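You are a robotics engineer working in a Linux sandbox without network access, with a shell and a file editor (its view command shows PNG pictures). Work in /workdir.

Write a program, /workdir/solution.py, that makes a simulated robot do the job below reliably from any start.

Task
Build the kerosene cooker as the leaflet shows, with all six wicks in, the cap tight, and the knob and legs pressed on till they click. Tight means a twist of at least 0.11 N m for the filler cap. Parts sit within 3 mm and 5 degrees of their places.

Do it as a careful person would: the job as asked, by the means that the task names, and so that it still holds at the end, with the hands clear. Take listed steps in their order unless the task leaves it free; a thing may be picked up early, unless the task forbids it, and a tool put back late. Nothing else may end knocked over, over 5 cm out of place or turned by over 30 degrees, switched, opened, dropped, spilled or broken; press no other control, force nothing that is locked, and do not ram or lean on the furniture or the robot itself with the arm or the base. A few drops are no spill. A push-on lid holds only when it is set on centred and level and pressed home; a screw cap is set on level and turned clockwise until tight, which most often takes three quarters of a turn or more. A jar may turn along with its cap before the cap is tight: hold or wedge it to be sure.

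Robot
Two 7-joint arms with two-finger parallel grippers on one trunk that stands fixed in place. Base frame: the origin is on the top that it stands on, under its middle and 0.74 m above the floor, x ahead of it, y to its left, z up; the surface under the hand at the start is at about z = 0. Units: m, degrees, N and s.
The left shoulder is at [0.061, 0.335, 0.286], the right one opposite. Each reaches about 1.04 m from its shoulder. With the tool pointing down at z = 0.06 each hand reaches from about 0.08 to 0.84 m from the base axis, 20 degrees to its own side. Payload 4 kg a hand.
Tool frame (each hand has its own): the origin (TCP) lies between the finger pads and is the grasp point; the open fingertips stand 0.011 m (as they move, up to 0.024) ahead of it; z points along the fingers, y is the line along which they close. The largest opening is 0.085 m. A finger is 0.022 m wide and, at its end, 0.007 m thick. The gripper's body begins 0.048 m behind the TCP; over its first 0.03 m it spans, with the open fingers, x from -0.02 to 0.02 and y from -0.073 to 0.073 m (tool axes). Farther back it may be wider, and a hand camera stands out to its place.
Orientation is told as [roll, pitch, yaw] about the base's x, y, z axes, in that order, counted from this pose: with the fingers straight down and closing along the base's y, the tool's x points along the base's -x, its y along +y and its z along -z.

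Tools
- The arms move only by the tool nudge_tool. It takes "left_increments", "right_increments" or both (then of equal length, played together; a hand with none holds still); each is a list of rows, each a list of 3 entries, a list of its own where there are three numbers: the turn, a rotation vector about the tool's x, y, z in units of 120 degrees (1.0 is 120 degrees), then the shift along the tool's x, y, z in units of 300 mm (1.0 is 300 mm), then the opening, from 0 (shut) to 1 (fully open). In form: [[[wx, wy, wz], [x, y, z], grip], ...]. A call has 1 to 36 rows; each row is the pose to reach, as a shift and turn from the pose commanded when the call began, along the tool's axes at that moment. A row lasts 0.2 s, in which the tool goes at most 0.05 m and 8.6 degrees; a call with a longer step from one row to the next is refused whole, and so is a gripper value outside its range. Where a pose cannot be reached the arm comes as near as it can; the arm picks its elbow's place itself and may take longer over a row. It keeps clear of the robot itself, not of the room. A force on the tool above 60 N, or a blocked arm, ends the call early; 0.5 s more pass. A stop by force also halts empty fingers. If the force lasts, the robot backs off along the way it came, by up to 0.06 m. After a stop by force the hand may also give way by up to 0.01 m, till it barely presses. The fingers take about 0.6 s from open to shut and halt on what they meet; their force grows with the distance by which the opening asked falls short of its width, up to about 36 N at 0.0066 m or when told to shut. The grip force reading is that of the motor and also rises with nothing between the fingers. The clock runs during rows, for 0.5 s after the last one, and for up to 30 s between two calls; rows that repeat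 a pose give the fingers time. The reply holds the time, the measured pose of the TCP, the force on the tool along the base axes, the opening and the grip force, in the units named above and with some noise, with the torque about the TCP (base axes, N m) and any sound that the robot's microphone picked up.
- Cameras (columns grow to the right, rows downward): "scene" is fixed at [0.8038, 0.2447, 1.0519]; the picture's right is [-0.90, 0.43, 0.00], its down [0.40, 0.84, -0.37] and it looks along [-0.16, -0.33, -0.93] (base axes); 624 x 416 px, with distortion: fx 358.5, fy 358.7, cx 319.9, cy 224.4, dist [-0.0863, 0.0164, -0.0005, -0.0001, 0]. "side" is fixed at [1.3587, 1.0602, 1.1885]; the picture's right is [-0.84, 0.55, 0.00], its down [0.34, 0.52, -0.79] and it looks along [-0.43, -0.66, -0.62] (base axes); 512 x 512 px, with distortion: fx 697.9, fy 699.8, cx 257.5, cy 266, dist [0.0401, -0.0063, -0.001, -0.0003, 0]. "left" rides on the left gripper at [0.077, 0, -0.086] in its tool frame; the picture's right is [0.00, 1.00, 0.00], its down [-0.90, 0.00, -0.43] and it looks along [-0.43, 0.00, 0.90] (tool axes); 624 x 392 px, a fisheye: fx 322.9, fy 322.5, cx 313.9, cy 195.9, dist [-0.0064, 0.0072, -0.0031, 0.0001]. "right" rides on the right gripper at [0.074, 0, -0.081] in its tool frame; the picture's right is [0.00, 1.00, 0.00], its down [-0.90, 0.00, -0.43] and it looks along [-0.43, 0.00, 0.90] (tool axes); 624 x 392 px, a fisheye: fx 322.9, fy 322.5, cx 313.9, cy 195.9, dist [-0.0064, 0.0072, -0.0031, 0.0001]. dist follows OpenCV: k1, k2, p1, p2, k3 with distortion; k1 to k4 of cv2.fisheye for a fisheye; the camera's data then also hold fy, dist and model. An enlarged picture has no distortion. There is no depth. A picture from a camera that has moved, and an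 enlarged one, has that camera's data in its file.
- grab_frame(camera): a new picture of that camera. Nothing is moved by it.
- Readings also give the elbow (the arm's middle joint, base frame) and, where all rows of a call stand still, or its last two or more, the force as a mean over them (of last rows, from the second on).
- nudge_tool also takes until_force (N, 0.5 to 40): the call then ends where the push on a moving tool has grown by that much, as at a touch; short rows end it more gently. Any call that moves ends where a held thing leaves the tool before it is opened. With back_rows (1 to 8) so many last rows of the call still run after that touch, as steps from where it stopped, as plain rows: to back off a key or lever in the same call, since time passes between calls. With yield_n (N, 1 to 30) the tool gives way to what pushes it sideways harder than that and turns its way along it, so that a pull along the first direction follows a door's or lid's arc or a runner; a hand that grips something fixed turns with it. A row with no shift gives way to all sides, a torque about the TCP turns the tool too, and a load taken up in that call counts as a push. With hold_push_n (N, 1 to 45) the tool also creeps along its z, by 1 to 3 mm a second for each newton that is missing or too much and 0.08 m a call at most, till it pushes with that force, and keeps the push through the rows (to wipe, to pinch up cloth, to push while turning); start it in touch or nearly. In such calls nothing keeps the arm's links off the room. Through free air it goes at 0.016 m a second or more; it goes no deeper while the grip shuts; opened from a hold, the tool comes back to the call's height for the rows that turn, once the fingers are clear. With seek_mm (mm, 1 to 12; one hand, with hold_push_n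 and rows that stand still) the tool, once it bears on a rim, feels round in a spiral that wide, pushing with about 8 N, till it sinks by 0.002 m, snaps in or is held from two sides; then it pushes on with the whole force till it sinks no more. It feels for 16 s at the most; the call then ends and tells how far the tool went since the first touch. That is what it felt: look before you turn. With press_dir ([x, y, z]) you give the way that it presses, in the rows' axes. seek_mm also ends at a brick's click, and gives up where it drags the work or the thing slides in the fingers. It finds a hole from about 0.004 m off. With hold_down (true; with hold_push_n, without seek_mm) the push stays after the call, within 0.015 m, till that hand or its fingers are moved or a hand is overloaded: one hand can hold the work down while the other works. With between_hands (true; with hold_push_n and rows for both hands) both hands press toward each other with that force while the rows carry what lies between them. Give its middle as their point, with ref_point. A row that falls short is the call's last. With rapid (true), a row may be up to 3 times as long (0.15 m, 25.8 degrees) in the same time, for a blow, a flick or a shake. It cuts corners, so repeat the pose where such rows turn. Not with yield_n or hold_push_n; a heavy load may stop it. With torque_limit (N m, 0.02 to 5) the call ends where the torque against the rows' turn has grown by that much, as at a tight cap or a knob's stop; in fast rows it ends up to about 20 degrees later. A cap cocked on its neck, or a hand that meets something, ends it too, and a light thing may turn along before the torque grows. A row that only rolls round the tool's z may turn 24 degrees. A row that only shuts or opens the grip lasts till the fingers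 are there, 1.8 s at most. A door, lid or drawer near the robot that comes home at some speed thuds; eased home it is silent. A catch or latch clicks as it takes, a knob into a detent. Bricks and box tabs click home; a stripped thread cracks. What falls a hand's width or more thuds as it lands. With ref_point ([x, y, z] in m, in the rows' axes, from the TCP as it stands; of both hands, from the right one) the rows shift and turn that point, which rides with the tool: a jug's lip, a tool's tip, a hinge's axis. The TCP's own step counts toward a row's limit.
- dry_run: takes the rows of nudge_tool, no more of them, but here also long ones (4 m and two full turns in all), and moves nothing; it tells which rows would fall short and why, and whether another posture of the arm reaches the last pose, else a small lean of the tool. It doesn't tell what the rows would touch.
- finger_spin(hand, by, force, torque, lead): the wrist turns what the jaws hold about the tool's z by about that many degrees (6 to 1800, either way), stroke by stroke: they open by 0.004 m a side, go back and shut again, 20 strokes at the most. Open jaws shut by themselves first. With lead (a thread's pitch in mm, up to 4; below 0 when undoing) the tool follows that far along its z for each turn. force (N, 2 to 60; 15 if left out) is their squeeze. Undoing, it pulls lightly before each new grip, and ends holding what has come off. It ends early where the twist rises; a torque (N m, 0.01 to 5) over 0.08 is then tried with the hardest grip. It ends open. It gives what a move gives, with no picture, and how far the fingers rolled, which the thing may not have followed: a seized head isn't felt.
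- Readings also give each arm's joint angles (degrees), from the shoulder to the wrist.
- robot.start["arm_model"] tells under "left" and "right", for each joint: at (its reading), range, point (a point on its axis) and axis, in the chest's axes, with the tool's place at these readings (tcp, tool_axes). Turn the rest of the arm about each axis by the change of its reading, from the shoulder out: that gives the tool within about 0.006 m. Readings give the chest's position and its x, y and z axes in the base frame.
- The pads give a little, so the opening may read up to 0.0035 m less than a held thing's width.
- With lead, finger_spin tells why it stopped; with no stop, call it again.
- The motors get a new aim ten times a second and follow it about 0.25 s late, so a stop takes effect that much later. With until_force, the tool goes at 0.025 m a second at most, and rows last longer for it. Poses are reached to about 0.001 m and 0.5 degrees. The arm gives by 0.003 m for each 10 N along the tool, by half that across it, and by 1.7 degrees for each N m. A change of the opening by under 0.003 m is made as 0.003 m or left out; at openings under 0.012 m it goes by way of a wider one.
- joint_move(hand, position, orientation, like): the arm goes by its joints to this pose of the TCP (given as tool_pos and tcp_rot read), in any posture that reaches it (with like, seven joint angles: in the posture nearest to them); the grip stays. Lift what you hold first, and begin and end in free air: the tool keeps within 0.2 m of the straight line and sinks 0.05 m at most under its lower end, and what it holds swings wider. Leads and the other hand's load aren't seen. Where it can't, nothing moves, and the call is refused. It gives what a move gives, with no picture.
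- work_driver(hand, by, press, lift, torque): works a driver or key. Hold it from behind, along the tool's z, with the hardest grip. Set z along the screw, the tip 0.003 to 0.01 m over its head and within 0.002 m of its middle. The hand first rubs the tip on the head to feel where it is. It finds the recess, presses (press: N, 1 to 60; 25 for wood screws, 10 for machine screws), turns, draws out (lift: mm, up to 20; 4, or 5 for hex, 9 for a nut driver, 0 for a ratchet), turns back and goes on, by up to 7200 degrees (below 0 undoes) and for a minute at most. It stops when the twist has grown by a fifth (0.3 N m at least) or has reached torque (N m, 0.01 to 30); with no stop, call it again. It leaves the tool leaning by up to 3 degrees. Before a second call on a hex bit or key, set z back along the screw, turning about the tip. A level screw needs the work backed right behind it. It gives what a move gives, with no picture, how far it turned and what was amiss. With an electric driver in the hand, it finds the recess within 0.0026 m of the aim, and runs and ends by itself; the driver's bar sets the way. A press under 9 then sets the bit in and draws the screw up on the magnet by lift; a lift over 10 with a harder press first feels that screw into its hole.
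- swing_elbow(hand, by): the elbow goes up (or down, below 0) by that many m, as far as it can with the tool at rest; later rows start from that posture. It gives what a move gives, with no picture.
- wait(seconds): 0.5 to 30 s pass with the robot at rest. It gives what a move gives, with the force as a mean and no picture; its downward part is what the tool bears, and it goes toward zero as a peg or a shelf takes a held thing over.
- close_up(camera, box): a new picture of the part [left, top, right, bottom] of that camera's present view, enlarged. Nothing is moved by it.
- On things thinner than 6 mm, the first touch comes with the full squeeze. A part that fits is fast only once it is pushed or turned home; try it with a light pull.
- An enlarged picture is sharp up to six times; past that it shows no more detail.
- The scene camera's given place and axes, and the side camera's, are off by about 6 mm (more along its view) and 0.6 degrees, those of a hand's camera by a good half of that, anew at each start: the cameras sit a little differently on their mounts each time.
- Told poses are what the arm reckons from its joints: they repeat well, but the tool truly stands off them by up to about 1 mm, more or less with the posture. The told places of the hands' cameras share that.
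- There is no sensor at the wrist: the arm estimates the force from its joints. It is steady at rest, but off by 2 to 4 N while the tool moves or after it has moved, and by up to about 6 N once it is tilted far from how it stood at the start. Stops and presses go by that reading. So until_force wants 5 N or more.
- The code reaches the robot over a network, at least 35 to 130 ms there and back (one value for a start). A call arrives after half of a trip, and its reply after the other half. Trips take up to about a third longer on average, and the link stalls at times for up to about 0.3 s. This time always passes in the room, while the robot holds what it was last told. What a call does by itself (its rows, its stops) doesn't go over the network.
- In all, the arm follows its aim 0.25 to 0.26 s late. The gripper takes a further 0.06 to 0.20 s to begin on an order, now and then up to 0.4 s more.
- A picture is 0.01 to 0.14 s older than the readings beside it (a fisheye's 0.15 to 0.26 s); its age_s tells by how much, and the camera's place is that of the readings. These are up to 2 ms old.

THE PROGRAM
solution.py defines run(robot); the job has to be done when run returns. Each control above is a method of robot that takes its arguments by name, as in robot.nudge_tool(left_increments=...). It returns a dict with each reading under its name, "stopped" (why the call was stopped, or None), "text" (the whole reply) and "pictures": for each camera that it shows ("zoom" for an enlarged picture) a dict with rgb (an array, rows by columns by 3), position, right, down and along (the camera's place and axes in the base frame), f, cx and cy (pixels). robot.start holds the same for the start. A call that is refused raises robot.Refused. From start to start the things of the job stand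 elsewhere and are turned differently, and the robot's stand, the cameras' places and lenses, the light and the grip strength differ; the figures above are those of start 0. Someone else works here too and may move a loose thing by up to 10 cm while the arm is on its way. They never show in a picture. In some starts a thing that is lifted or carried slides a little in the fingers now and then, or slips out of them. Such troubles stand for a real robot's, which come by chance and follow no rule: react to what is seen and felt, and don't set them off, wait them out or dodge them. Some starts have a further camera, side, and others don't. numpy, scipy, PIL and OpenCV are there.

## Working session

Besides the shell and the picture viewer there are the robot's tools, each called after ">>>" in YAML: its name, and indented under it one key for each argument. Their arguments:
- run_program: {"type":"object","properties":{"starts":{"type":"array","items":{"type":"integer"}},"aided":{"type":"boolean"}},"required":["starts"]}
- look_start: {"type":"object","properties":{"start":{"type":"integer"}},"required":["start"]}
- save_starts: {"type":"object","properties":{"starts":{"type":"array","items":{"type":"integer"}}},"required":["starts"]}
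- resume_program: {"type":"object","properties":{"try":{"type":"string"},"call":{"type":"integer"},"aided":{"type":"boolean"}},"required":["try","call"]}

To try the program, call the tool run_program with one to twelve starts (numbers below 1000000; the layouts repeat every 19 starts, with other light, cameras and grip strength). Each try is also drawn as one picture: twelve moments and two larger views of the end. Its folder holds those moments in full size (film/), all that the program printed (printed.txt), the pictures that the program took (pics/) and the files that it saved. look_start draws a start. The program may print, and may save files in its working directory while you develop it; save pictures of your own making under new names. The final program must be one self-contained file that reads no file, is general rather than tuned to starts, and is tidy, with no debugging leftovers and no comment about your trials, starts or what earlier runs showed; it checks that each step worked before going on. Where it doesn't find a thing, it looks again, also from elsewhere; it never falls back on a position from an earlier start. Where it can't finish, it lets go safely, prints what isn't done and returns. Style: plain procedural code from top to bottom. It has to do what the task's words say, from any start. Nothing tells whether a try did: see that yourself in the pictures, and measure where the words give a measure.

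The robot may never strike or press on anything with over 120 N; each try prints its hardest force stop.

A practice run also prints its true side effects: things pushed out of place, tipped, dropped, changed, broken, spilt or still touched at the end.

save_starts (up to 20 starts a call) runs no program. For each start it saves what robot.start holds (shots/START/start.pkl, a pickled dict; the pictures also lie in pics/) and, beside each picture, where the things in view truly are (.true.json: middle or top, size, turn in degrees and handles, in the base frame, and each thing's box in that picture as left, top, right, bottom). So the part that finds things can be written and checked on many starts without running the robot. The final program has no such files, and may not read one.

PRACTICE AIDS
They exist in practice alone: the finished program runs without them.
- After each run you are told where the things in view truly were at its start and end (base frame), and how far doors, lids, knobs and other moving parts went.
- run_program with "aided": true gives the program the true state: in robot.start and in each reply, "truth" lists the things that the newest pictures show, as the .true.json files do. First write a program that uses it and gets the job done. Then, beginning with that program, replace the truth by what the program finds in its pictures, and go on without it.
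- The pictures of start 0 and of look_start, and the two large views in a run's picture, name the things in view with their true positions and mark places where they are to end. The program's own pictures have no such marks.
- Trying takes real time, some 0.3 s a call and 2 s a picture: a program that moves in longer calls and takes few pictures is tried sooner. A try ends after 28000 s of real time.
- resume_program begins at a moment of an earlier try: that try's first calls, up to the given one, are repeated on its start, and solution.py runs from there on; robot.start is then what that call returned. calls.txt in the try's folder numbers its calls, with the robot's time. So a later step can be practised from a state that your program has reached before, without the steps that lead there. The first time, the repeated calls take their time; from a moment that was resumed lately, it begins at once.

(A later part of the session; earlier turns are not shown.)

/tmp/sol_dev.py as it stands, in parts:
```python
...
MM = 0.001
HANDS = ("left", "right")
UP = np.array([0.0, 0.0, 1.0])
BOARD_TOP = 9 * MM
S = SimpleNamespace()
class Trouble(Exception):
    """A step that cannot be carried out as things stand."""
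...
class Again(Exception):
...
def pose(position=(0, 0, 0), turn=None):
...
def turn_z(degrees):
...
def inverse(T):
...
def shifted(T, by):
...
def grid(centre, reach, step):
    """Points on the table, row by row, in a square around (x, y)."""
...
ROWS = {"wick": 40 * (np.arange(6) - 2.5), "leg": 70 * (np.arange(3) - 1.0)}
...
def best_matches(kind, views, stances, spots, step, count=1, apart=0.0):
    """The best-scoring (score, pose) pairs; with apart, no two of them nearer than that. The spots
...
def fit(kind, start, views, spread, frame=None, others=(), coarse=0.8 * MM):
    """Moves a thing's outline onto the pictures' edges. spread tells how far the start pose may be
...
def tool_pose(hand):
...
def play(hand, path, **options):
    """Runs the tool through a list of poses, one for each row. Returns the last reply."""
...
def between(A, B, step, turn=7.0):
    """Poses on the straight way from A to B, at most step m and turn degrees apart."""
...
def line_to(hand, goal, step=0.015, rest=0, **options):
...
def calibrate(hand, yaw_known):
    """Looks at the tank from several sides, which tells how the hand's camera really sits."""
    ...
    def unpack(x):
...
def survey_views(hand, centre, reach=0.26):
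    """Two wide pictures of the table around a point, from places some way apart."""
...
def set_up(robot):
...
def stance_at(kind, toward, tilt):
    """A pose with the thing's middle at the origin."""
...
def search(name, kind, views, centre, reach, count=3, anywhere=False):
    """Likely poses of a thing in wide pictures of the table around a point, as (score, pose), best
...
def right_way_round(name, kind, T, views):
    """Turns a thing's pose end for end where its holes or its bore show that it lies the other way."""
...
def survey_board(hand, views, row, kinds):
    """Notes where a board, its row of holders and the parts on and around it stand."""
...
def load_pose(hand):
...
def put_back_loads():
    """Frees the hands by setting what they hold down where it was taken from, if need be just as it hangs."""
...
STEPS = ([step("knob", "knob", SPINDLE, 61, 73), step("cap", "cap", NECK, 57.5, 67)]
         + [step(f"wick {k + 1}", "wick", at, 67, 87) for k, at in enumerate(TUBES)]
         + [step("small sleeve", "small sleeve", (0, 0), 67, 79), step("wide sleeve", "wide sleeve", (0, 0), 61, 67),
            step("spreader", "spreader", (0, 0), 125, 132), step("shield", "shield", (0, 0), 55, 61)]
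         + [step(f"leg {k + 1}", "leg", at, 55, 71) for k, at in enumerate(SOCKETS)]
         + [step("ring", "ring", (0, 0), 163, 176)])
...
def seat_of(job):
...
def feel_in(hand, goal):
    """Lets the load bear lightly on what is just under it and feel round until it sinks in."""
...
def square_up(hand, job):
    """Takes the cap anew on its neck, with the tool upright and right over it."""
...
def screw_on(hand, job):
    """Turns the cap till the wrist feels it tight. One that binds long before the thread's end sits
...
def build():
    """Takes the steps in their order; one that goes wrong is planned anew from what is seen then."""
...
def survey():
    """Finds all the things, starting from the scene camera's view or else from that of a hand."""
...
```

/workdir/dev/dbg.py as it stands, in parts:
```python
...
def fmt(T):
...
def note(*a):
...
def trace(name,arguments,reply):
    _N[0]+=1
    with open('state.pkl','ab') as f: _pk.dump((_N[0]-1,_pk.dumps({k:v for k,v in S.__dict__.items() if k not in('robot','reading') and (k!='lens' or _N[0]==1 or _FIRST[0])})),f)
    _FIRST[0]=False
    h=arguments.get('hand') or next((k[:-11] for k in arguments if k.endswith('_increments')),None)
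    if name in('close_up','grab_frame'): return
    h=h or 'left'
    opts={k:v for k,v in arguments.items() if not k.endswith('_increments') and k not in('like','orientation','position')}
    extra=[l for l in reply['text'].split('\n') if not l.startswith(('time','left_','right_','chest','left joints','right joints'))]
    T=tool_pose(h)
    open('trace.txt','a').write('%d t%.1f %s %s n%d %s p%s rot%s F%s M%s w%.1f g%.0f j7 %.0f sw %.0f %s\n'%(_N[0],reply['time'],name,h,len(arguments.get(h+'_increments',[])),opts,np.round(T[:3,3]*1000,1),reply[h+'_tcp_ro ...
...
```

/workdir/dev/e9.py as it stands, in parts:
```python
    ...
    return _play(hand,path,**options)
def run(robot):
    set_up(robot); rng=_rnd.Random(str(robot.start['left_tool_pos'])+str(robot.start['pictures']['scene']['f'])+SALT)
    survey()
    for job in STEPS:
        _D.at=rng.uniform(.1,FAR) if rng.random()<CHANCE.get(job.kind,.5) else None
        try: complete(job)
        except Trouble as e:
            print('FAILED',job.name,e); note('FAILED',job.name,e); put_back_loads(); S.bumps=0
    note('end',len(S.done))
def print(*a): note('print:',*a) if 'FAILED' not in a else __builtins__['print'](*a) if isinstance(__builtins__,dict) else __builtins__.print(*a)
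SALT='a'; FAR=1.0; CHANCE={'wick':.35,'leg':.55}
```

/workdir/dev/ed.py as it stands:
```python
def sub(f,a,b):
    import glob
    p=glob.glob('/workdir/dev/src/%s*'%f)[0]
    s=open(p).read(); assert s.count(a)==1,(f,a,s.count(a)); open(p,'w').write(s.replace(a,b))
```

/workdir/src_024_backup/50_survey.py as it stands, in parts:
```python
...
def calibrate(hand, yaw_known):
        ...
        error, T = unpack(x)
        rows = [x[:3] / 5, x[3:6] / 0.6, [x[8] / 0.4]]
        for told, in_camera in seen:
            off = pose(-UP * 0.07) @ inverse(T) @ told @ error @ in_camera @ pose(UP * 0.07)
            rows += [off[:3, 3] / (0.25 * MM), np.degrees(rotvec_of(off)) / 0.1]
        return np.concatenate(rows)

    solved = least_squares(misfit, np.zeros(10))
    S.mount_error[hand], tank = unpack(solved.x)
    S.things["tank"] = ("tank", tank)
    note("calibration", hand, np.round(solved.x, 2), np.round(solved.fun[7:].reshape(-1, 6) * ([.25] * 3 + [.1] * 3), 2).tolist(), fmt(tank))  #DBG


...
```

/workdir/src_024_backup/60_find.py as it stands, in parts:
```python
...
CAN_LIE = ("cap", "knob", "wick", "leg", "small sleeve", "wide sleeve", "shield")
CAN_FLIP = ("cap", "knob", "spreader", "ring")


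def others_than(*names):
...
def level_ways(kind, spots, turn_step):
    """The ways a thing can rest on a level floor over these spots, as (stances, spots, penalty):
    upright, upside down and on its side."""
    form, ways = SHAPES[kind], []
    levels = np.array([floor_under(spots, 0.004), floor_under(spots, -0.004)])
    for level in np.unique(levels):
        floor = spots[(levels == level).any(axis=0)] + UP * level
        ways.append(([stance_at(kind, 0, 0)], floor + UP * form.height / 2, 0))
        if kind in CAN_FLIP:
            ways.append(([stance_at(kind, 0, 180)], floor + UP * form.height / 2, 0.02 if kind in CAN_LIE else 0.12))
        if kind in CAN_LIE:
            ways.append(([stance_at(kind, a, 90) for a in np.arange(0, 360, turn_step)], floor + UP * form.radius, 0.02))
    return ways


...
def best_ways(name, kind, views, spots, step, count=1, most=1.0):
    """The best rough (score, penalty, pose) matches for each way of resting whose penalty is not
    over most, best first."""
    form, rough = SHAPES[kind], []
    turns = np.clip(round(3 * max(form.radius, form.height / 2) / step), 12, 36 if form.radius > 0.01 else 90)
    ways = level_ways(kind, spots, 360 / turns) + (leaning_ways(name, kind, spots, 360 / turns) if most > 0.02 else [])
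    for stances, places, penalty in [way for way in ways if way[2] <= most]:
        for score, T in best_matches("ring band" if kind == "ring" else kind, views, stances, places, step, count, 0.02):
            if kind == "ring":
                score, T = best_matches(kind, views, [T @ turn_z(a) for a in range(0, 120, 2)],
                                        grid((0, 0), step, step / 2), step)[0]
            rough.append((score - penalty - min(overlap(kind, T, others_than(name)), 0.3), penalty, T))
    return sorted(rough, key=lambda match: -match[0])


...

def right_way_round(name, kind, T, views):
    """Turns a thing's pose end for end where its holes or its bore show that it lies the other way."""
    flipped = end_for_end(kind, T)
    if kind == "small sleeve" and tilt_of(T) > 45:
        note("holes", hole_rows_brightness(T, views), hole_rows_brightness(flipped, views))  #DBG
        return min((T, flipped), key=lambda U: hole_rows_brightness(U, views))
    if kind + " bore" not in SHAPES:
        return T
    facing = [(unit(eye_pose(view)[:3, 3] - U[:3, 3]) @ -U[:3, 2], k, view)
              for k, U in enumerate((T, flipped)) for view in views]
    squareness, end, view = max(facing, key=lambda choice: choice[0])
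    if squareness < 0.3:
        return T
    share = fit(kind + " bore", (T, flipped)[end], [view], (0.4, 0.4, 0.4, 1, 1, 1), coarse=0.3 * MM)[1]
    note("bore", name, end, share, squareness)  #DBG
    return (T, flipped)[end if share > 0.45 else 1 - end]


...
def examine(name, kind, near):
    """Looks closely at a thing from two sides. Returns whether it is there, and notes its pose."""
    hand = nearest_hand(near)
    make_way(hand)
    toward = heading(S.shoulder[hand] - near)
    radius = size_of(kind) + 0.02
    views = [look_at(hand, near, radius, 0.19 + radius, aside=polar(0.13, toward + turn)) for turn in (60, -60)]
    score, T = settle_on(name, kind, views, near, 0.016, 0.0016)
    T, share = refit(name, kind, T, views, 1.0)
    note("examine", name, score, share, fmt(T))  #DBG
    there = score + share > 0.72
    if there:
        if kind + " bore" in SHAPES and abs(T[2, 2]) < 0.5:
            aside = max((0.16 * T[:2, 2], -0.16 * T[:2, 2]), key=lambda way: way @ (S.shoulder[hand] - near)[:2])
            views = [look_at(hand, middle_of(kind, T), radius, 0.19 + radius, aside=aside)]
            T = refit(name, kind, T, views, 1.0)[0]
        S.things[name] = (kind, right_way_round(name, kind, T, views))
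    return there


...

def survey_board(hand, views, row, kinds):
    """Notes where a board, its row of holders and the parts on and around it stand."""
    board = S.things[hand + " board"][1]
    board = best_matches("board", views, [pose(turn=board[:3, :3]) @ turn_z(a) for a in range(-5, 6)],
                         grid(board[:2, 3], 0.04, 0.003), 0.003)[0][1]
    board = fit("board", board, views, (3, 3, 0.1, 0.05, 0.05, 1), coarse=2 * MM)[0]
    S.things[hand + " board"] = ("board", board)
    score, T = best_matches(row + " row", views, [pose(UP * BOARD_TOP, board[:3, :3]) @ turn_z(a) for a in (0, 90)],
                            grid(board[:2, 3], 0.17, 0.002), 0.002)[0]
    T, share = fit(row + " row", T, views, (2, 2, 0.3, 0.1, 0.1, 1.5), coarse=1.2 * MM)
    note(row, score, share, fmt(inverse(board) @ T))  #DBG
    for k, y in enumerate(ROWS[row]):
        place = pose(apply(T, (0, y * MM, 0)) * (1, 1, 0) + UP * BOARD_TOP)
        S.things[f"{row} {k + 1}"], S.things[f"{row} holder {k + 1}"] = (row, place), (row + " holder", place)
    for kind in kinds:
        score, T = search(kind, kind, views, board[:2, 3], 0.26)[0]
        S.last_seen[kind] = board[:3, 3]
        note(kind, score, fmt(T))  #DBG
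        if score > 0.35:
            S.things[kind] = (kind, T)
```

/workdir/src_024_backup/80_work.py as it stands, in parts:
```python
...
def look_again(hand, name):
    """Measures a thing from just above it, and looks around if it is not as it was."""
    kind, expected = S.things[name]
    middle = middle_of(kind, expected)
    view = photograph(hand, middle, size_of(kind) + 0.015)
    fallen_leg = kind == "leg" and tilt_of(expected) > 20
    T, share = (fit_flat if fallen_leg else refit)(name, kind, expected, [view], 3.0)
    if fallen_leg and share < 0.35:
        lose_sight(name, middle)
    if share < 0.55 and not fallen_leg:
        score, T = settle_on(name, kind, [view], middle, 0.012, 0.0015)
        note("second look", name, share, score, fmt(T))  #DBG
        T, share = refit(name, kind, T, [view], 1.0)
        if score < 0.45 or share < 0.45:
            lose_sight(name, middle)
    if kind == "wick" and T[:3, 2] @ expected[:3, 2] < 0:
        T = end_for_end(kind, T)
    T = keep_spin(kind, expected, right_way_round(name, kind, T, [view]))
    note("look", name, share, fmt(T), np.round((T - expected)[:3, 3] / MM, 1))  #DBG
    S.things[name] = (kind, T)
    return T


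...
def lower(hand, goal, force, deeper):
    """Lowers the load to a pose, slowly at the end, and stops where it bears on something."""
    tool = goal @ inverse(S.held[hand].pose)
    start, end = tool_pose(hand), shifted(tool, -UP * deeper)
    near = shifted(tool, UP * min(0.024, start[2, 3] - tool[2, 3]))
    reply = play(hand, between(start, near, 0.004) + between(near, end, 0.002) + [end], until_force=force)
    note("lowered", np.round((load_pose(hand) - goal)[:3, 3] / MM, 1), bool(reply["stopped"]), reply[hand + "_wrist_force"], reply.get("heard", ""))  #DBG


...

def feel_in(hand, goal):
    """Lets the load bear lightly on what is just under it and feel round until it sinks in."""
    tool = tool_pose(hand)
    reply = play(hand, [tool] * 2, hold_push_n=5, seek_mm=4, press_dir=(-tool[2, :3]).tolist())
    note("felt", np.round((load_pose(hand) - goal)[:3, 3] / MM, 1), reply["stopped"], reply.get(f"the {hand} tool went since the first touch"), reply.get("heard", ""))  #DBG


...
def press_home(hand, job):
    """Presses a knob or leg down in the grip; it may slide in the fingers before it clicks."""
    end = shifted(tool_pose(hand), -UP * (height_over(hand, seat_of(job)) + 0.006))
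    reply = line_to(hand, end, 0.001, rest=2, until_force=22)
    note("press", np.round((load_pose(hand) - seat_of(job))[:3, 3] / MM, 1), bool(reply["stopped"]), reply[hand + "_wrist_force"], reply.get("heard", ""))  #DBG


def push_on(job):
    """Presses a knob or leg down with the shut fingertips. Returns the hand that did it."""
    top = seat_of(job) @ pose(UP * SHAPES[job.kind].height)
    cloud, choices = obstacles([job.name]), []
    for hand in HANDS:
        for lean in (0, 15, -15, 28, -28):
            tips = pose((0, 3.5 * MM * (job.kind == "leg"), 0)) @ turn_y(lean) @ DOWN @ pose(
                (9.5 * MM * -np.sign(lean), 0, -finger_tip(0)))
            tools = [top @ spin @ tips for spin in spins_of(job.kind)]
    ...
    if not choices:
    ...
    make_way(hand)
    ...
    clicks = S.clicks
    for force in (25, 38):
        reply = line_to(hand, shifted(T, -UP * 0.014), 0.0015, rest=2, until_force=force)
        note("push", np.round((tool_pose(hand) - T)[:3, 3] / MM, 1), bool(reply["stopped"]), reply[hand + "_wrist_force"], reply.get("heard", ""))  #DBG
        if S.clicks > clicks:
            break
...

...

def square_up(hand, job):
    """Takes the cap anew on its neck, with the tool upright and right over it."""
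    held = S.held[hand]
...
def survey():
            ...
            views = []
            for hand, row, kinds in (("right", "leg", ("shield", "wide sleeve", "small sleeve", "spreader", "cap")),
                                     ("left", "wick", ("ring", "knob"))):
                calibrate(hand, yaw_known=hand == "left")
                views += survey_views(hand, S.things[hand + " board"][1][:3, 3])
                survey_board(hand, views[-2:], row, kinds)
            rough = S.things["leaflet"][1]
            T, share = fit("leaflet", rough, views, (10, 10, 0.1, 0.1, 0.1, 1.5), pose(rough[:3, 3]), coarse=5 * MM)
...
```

```bash
cd /workdir/dev; python3 - <<'EOF'
import glob,re,numpy as np
m=[]
for f in glob.glob('/workdir/runs/02[0-4]_*/notes.txt'):
    for l in open(f):
        if '] calibration' in l:
            r=np.array(eval(re.search(r'\[\[.*\]\]',l).group(0)))/([.25]*3+[.1]*3)
            x=np.array(re.search(r'(left|right) \[(.*?)\]',l).group(2).split(),float)
            m.append((np.abs(r[:,:3]).max(),np.abs(r[:,3:]).max(),np.abs(x[:3]/5).max(),np.abs(x[3:6]/.6).max(),abs(x[8]/.4),len(r)))
m=np.array(m); print(len(m),np.round(np.percentile(m,[50,90,99,100],axis=0),1),m[:,5].min())
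EOF
sed -n 1,16p ../runs/024_start45/notes.txt | cut -c1-170; grep -h "otherwise than\|not where" -B2 ../runs/02[124]_*/notes.txt | grep -E "\] (look|second)" | grep -v "wick 5" | cut -c1-150
```

```text
80 [[1.3 1.4 0.7 0.5 0.3 4. ]
 [3.  2.4 1.5 0.8 0.7 4. ]
 [4.5 3.7 2.2 1.2 0.9 4. ]
 [5.4 4.5 2.9 1.3 0.9 4. ]] 4.0
[5 t15 r27 v0] layout 0.481 1.158 0.776
[7 t22 r47 v1] tank [0.69, 0.52, 0.62, 0.52, 0.61, 0.52] [530.0 -58.0 7.0] tilt 0.2 hd 134 yaw 0.0
[9 t27 r58 v2] tank [0.08] [547.1 -46.3 -4.1] tilt 0.3 hd -10 yaw -3.4
[11 t31 r67 v3] tank [0.08] [550.3 -39.0 -3.9] tilt 0.9 hd -136 yaw -2.9
[13 t35 r75 v4] tank [0.09] [534.4 -69.7 -0.3] tilt 0.7 hd -21 yaw 5.4
[17 t48 r101 v5] layout 0.442 0.878 0.644
[20 t60 r121 v6] tank [0.69, 0.51, 0.62, 0.5, 0.62, 0.51] [591.2 -32.6 7.1] tilt 0.2 hd -8 yaw -0.1
[22 t65 r129 v7] tank [0.71] [589.1 -34.4 6.2] tilt 0.2 hd -67 yaw 0.1
[24 t69 r137 v8] tank [0.71] [590.8 -30.4 6.9] tilt 0.1 hd -95 yaw -0.0
[26 t73 r146 v9] tank [0.71] [590.3 -29.1 6.8] tilt 0.2 hd -152 yaw 0.0
[26 t73 r146 v9] calibration right [-0.19 -3.44  6.54 -0.09  0.16 -0.08  0.35 -1.93 -0.17  0.05] [[0.13, 0.1, 0.24, 0.04, 0.07, -0.11], [-0.18, -0.16, 0.08, 0.08, -0.05, 
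[30 t80 r162 v11] leg 0.443 0.566 [119.1 2.0 9.1] tilt 0.0 hd -22 yaw -0.1
[30 t80 r182 v11] shield 0.916 [514.8 -390.4 8.8] tilt 0.0 hd 79 yaw 0.0
[30 t80 r197 v11] wide sleeve 0.781 [566.6 -233.7 9.0] tilt 0.1 hd 107 yaw -0.0
[30 t80 r246 v11] small sleeve 0.567 [689.5 -496.5 6.0] tilt 14.7 hd -51 yaw 129.1
[30 t80 r248 v11] spreader 0.678 [659.3 -346.5 9.0] tilt 0.0 hd -15 yaw 0.0
[245 t680 r1497 v76] look spreader 0.821 [673.5 -368.6 9.2] tilt 0.2 hd 127 yaw -88.3 [1.  1.2 0.2]
[41 t125 r252 v16] look knob 0.625 [472.9 426.2 11.4] tilt 90.0 hd 89 yaw 102.3 [0.2 0.1 0. ]
[54 t148 r289 v17] look cap 0.811 [692.3 -260.2 9.1] tilt 0.0 hd 107 yaw -179.5 [ 0.9 -0.5  0. ]
[230 t599 r1292 v67] look spreader 0.842 [715.3 -343.1 8.1] tilt 22.4 hd 0 yaw -177.3 [1.2 0.7 3.7]
[246 t627 r1353 v72] look shield 0.851 [541.7 -467.6 9.0] tilt 0.0 hd -121 yaw -6.4 [-0.3 -0.9  0.2]
[34 t129 r442 v13] look knob 0.78 [118.6 182.2 9.5] tilt 0.1 hd 60 yaw -151.2 [6.6 1.2 5.5]
[33 t114 r324 v13] second look knob 0.171 0.063 [460.9 469.6 23.3] tilt 92.9 hd 84 yaw -23.7
[33 t110 r281 v13] look knob 0.765 [580.0 427.8 9.1] tilt 0.8 hd -124 yaw -127.2 [-1.3 -3.2  0.2]
[180 t464 r835 v50] second look small sleeve 0.041 0.033 [646.1 -483.1 33.5] tilt 90.0 hd 2 yaw -178.3
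```

```bash
cd /workdir/dev; cat > /tmp/p.py <<'EOF'
from ed import sub
# rows found on either board
sub('60','''def survey_board(hand, views, row, kinds):
    """Notes where a board, its row of holders and the parts on and around it stand."""
''','''def survey_board(hand, views):
    """Notes where a board, its row of holders and the parts on and around it stand."""
''')
sub('60','''    score, T = best_matches(row + " row", views, [pose(UP * BOARD_TOP, board[:3, :3]) @ turn_z(a) for a in (0, 90)],
                            grid(board[:2, 3], 0.17, 0.002), 0.002)[0]
    T, share = fit(row + " row", T, views, (2, 2, 0.3, 0.1, 0.1, 1.5), coarse=1.2 * MM)
    note(row, score, share, fmt(inverse(board) @ T))  #DBG
''','''    stances = [pose(UP * BOARD_TOP, board[:3, :3]) @ turn_z(a) for a in (0, 90)]
    rows = {row: best_matches(row + " row", views, stances, grid(board[:2, 3], 0.17, 0.002), 0.002)[0] for row in ROWS}
    row = max(rows, key=lambda row: rows[row][0])
    T, share = fit(row + " row", rows[row][1], views, (2, 2, 0.3, 0.1, 0.1, 1.5), coarse=1.2 * MM)
    note(row, rows[row][0], share, fmt(inverse(board) @ T))  #DBG
    if share < 0.27:
        raise Trouble(f"no row of holders shows on the {hand} board")
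''')
sub('60','    for kind in kinds:\n','    for kind in KEPT_WITH[row]:\n')
sub('60','''CAN_FLIP = ("cap", "knob", "spreader", "ring")
''','''CAN_FLIP = ("cap", "knob", "spreader", "ring")
KEPT_WITH = {"leg": ("shield", "wide sleeve", "small sleeve", "spreader", "cap"), "wick": ("ring", "knob")}
''')
sub('80','''            for hand, row, kinds in (("right", "leg", ("shield", "wide sleeve", "small sleeve", "spreader", "cap")),
                                     ("left", "wick", ("ring", "knob"))):
                calibrate(hand, yaw_known=hand == "left")
                views += survey_views(hand, S.things[hand + " board"][1][:3, 3])
                survey_board(hand, views[-2:], row, kinds)
''','''            for hand in HANDS[::-1]:
                calibrate(hand, yaw_known=bool(views))
                views += survey_views(hand, S.things[hand + " board"][1][:3, 3])
                survey_board(hand, views[-2:])
''')
sub('50','''    S.mount_error[hand], tank = unpack(solved.x)
''','''    if np.abs(solved.fun).max() > 10:
        raise Trouble("the tank has not stayed in one place")
    S.mount_error[hand], tank = unpack(solved.x)
''')
# unused names
sub('60','def right_way_round(name, kind, T, views):','def right_way_round(kind, T, views):')
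sub('60','note("bore", name, end,','note("bore", kind, end,')
sub('60','right_way_round(name, kind, T, views))','right_way_round(kind, T, views))')
sub('80','right_way_round(name, kind, T, [view])','right_way_round(kind, T, [view])')
sub('80','''    reply = play(hand, between(start, near, 0.004) + between(near, end, 0.002) + [end], until_force=force)
    note("lowered", np.round((load_pose(hand) - goal)[:3, 3] / MM, 1), bool(reply["stopped"]), reply[hand + "_wrist_force"], reply.get("heard", ""))  #DBG
''','''    play(hand, between(start, near, 0.004) + between(near, end, 0.002) + [end], until_force=force)
    note("lowered", np.round((load_pose(hand) - goal)[:3, 3] / MM, 1), *last(hand))  #DBG
''')
sub('80','''def feel_in(hand, goal):''','def feel_in(hand):')
sub('80','''    reply = play(hand, [tool] * 2, hold_push_n=5, seek_mm=4, press_dir=(-tool[2, :3]).tolist())
    note("felt", np.round((load_pose(hand) - goal)[:3, 3] / MM, 1), reply["stopped"], reply.get(f"the {hand} tool went since the first touch"), reply.get("heard", ""))  #DBG
''','''    play(hand, [tool] * 2, hold_push_n=5, seek_mm=4, press_dir=(-tool[2, :3]).tolist())
    note("felt", np.round((load_pose(hand) - seat_of(next(j for j in STEPS if j.name == S.held[hand].name)))[:3, 3] / MM, 1), *last(hand))  #DBG
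''')
sub('80','''rest=1)
                feel_in(hand, goal)''','''rest=1)
                feel_in(hand)''')
sub('80','feel_in(hand, goal)','feel_in(hand)')
sub('80','''    reply = line_to(hand, end, 0.001, rest=2, until_force=22)
    note("press", np.round((load_pose(hand) - seat_of(job))[:3, 3] / MM, 1), bool(reply["stopped"]), reply[hand + "_wrist_force"], reply.get("heard", ""))  #DBG
''','''    line_to(hand, end, 0.001, rest=2, until_force=22)
    note("press", np.round((load_pose(hand) - seat_of(job))[:3, 3] / MM, 1), *last(hand))  #DBG
''')
sub('80','''        reply = line_to(hand, shifted(T, -UP * 0.014), 0.0015, rest=2, until_force=force)
        note("push", np.round((tool_pose(hand) - T)[:3, 3] / MM, 1), bool(reply["stopped"]), reply[hand + "_wrist_force"], reply.get("heard", ""))  #DBG
''','''        line_to(hand, shifted(T, -UP * 0.014), 0.0015, rest=2, until_force=force)
        note("push", np.round((tool_pose(hand) - T)[:3, 3] / MM, 1), *last(hand))  #DBG
''')
sub('80','def square_up(hand, job):','def square_up(hand):')
sub('80','    square_up(hand, job)\n','    square_up(hand)\n')
sub('60','''            ways.append(([stance_at(kind, a, 90) for a in np.arange(0, 360, turn_step)], floor + UP * form.radius, 0.02))
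''','''            lying = [stance_at(kind, toward, 90) for toward in np.arange(0, 360, turn_step)]
            ways.append((lying, floor + UP * form.radius, 0.02))
''')
sub('60','''    for stances, places, penalty in [way for way in ways if way[2] <= most]:
        for score, T in best_matches("ring band" if kind == "ring" else kind, views, stances, places, step, count, 0.02):
''','''    look = "ring band" if kind == "ring" else kind
    for stances, places, penalty in [way for way in ways if way[2] <= most]:
        for score, T in best_matches(look, views, stances, places, step, count, 0.02):
''')
s=open('dbg.py').read()
s=s.replace("    _N[0]+=1\n","    _N[0]+=1; _LOG[:]=[reply]\n",1)+'''
def last(hand):
    r=_LOG[0]; return bool(r['stopped']), r[hand+'_wrist_force'], r.get('heard','')
'''
open('dbg.py','w').write(s)
EOF
PYTHONPATH=. python3 /tmp/p.py; python3 lint.py; grep -n "last\b" src/*.py | grep -v DBG | cut -c1-120
```

```text
screw_on unused {'job'}
undefined set()
1964 lines
src/10_head.py:5:cameras' pictures, measured again just before it is gripped, once more in the fingers, and a last
src/40_arms.py:180:    """Runs the tool through a list of poses, one for each row. Returns the last reply."""
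src/40_arms.py:233:    first, last = joints_of(hand), posture(hand, goal, np.clip(swivel_of(hand), 0, 30))
src/40_arms.py:234:    last = posture(hand, goal) if last is None else last
src/40_arms.py:235:    if last is None:
src/40_arms.py:237:    errors = [rotvec_of(inverse(arm_links(hand, q)[2]) @ T) for q, T in ((first, start), (last, goal)
src/40_arms.py:238:    count = int(max(np.linalg.norm(goal[:2, 3] - start[:2, 3]) / 0.015, np.abs(last - first).max() / 
src/40_arms.py:241:        T = arm_links(hand, first + k * (last - first))[2] @ turn_by(errors[0] + k * (errors[1] - err
src/60_find.py:257:    last = S.last_seen.get(name, tank) * (1, 1, 0)
src/60_find.py:259:    for k, centre in enumerate([last] + sorted(places, key=lambda place: np.linalg.norm(place - last)
src/70_grips.py:138:                for place_cost, place, last in places:
src/70_grips.py:140:                            + (np.abs(first - now).max() + np.abs(last - first).max()) / 200)
```

```bash
cd /workdir/dev; cat > /tmp/p.py <<'EOF'
from ed import sub
sub('80','def screw_on(hand, job):','def screw_on(hand):')
sub('80','        screw_on(hand, job)\n','        screw_on(hand)\n')
sub('80','''reply.get("heard", ""), np.round((load_pose(hand) - seat_of(job))[:3, 3] / MM, 1))  #DBG
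        if tight''','''reply.get("heard", ""), np.round((load_pose(hand) - seat_of(STEPS[1]))[:3, 3] / MM, 1))  #DBG
        if tight''')
EOF
PYTHONPATH=. python3 /tmp/p.py; python3 lint.py; cd ../runs; for f in 019_* 021_* 022_* 024_*; do awk -v f=$f '/ take /{t=$0; sub(/.*\] take /,"",t); sub(/ lean.*/,"",t)} /gripped/{g=$2} /dropped/{print f, t, "gripped at",g, $0; n=1; next} n&&/examine/{print "     ->", $0; n=0}' $f/notes.txt | cut -c1-150; done
```

```text
undefined set()
1964 lines
019_start3 small sleeve right gripped at t396 [161 t398 r799 v45] dropped small sleeve [660.2 -417.2 39.4] tilt 0.1 hd 119 yaw -179.3
     -> [169 t412 r829 v49] examine small sleeve 0.709 0.774 [659.8 -418.8 9.4] tilt 0.0 hd -26 yaw -0.0
019_start3 leg 3 right gripped at t594 [267 t598 r1182 v74] dropped leg 3 [512.3 -278.6 52.4] tilt 0.2 hd 130 yaw 164.9
     -> [276 t621 r1226 v78] examine leg 3 0.219 0.32 [419.2 -327.8 15.0] tilt 90.0 hd 90 yaw 90.3
019_start6 wick 4 left gripped at t391 [156 t395 r765 v45] dropped wick 4 [519.0 124.8 79.8] tilt 0.3 hd 100 yaw -171.1
     -> [164 t411 r801 v49] examine wick 4 0.703 0.592 [540.1 161.9 9.1] tilt 0.2 hd -153 yaw -0.0
019_start7 knob left gripped at t107 [39 t112 r221 v13] dropped knob [502.1 42.2 88.8] tilt 0.3 hd -178 yaw -146.5
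     -> [47 t126 r252 v17] examine knob 0.816 0.674 [519.8 74.8 -0.1] tilt 0.3 hd 30 yaw 0.2
021_start19 wide sleeve right gripped at t437 [194 t477 r1001 v55] dropped wide sleeve [601.1 -58.1 38.9] tilt 0.9 hd 156 yaw 163.0
     -> [202 t516 r1105 v59] examine wide sleeve 0.048 0.125 [588.9 -88.5 137.1] tilt 67.9 hd -60 yaw 120.3
021_start21 wick 5 left gripped at t529 [214 t533 r1070 v62] dropped wick 5 [584.7 94.2 83.0] tilt 0.3 hd -85 yaw 25.2
     -> [222 t557 r1135 v66] examine wick 5 0.586 0.689 [608.9 128.0 0.0] tilt 0.1 hd -72 yaw -0.0
021_start21 shield right gripped at t696 [302 t701 r1487 v87] dropped shield [526.9 -246.1 142.3] tilt 0.9 hd -6 yaw 125.1
     -> [310 t716 r1524 v91] examine shield 0.978 0.897 [526.0 -302.6 9.4] tilt 0.1 hd -118 yaw -0.0
021_start21 ring left gripped at t864 [388 t867 r1867 v108] dropped ring [515.2 247.2 157.9] tilt 0.3 hd 164 yaw 121.5
     -> [396 t884 r1905 v112] examine ring 0.841 0.798 [499.3 271.8 9.5] tilt 0.2 hd 114 yaw 2.8
022_start29 leg 2 left gripped at t667 [283 t671 r1332 v77] dropped leg 2 [443.7 -133.3 63.5] tilt 0.3 hd 29 yaw 174.3
     -> [292 t693 r1379 v81] examine leg 2 0.832 0.809 [426.8 -201.1 15.3] tilt 89.9 hd 65 yaw -115.3
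022_start34 shield right gripped at t514 [218 t518 r1014 v61] dropped shield [543.1 -247.1 91.1] tilt 0.2 hd 58 yaw 125.6
     -> [226 t532 r1043 v65] examine shield 0.977 0.924 [537.4 -275.2 9.7] tilt 0.1 hd -83 yaw -0.0
022_start35 cap right gripped at t200 [70 t206 r429 v21] dropped cap [438.9 -167.4 113.2] tilt 0.7 hd -114 yaw -62.0
     -> [80 t234 r474 v25] examine cap 0.872 0.769 [457.4 -124.9 17.1] tilt 179.9 hd 98 yaw 179.9
022_start36 small sleeve right gripped at t601 [244 t605 r1207 v64] dropped small sleeve [621.2 -299.8 125.7] tilt 0.5 hd -133 yaw -67.4
     -> [252 t621 r1239 v68] examine small sleeve 0.732 0.812 [638.4 -346.9 9.4] tilt 0.3 hd -100 yaw -0.0
022_start36 leg 1 right gripped at t738 [315 t743 r1509 v85] dropped leg 1 [489.7 -68.4 158.0] tilt 0.5 hd 90 yaw -93.0
     -> [325 t764 r1554 v89] examine leg 1 0.706 0.697 [468.2 -103.3 6.3] tilt 90.1 hd 159 yaw 158.5
024_start47 leg 3 right gripped at t727 [292 t730 r1238 v78] dropped leg 3 [453.3 -177.4 64.7] tilt 0.4 hd 54 yaw 179.7
     -> [301 t753 r1275 v82] examine leg 3 0.689 0.667 [362.9 -174.8 5.7] tilt 89.5 hd 31 yaw -148.9
024_start49 small sleeve right gripped at t432 [163 t436 r831 v45] dropped small sleeve [652.8 -276.6 49.7] tilt 0.2 hd 42 yaw 150.9
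     -> [171 t452 r856 v49] examine small sleeve 0.711 0.794 [672.5 -352.6 9.2] tilt 0.1 hd 80 yaw -0.0
```

```bash
cd /workdir/dev; python3 - <<'EOF'
s=open('e9.py').read()
i=s.index('def run(robot):'); j=s.index('def print(*a)')
s=s[:i]+'''_mount=mount
def mount(job):
    if job.name not in _D.armed:
        _D.armed.add(job.name)
        _D.at=_D.rng.uniform(.1,FAR) if _D.rng.random()<CHANCE.get(job.kind,.45) else None
    _mount(job)
def run(robot):
    set_up(robot); _D.armed=set(); _D.rng=_rnd.Random(str(robot.start['left_tool_pos'])+str(robot.start['pictures']['scene']['f'])+SALT)
    survey()
    while len(S.done)<len(STEPS):
        try: build()
        except Trouble as e:
            job=next(job for job in STEPS if job.name not in S.done)
            print('FAILED',job.name,e); note('FAILED',job.name,e); put_back_loads(); S.bumps=0; S.upset=False
            STEPS.remove(job)
            if job.kind in('leg','small sleeve'): STEPS[:]=[j for j in STEPS if j.kind!={'leg':'ring','small sleeve':'spreader'}[job.kind]]
    note('end',len(S.done))
'''+s[j:]
s=s.replace("SALT='a'; FAR=1.0; CHANCE={'wick':.35,'leg':.55}","SALT='b'; FAR=1.0; CHANCE={'wick':.25,'leg':.45}")
open('e9.py','w').write(s)
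EOF
python3 build.py e9.py
```

```text
(no output)
```

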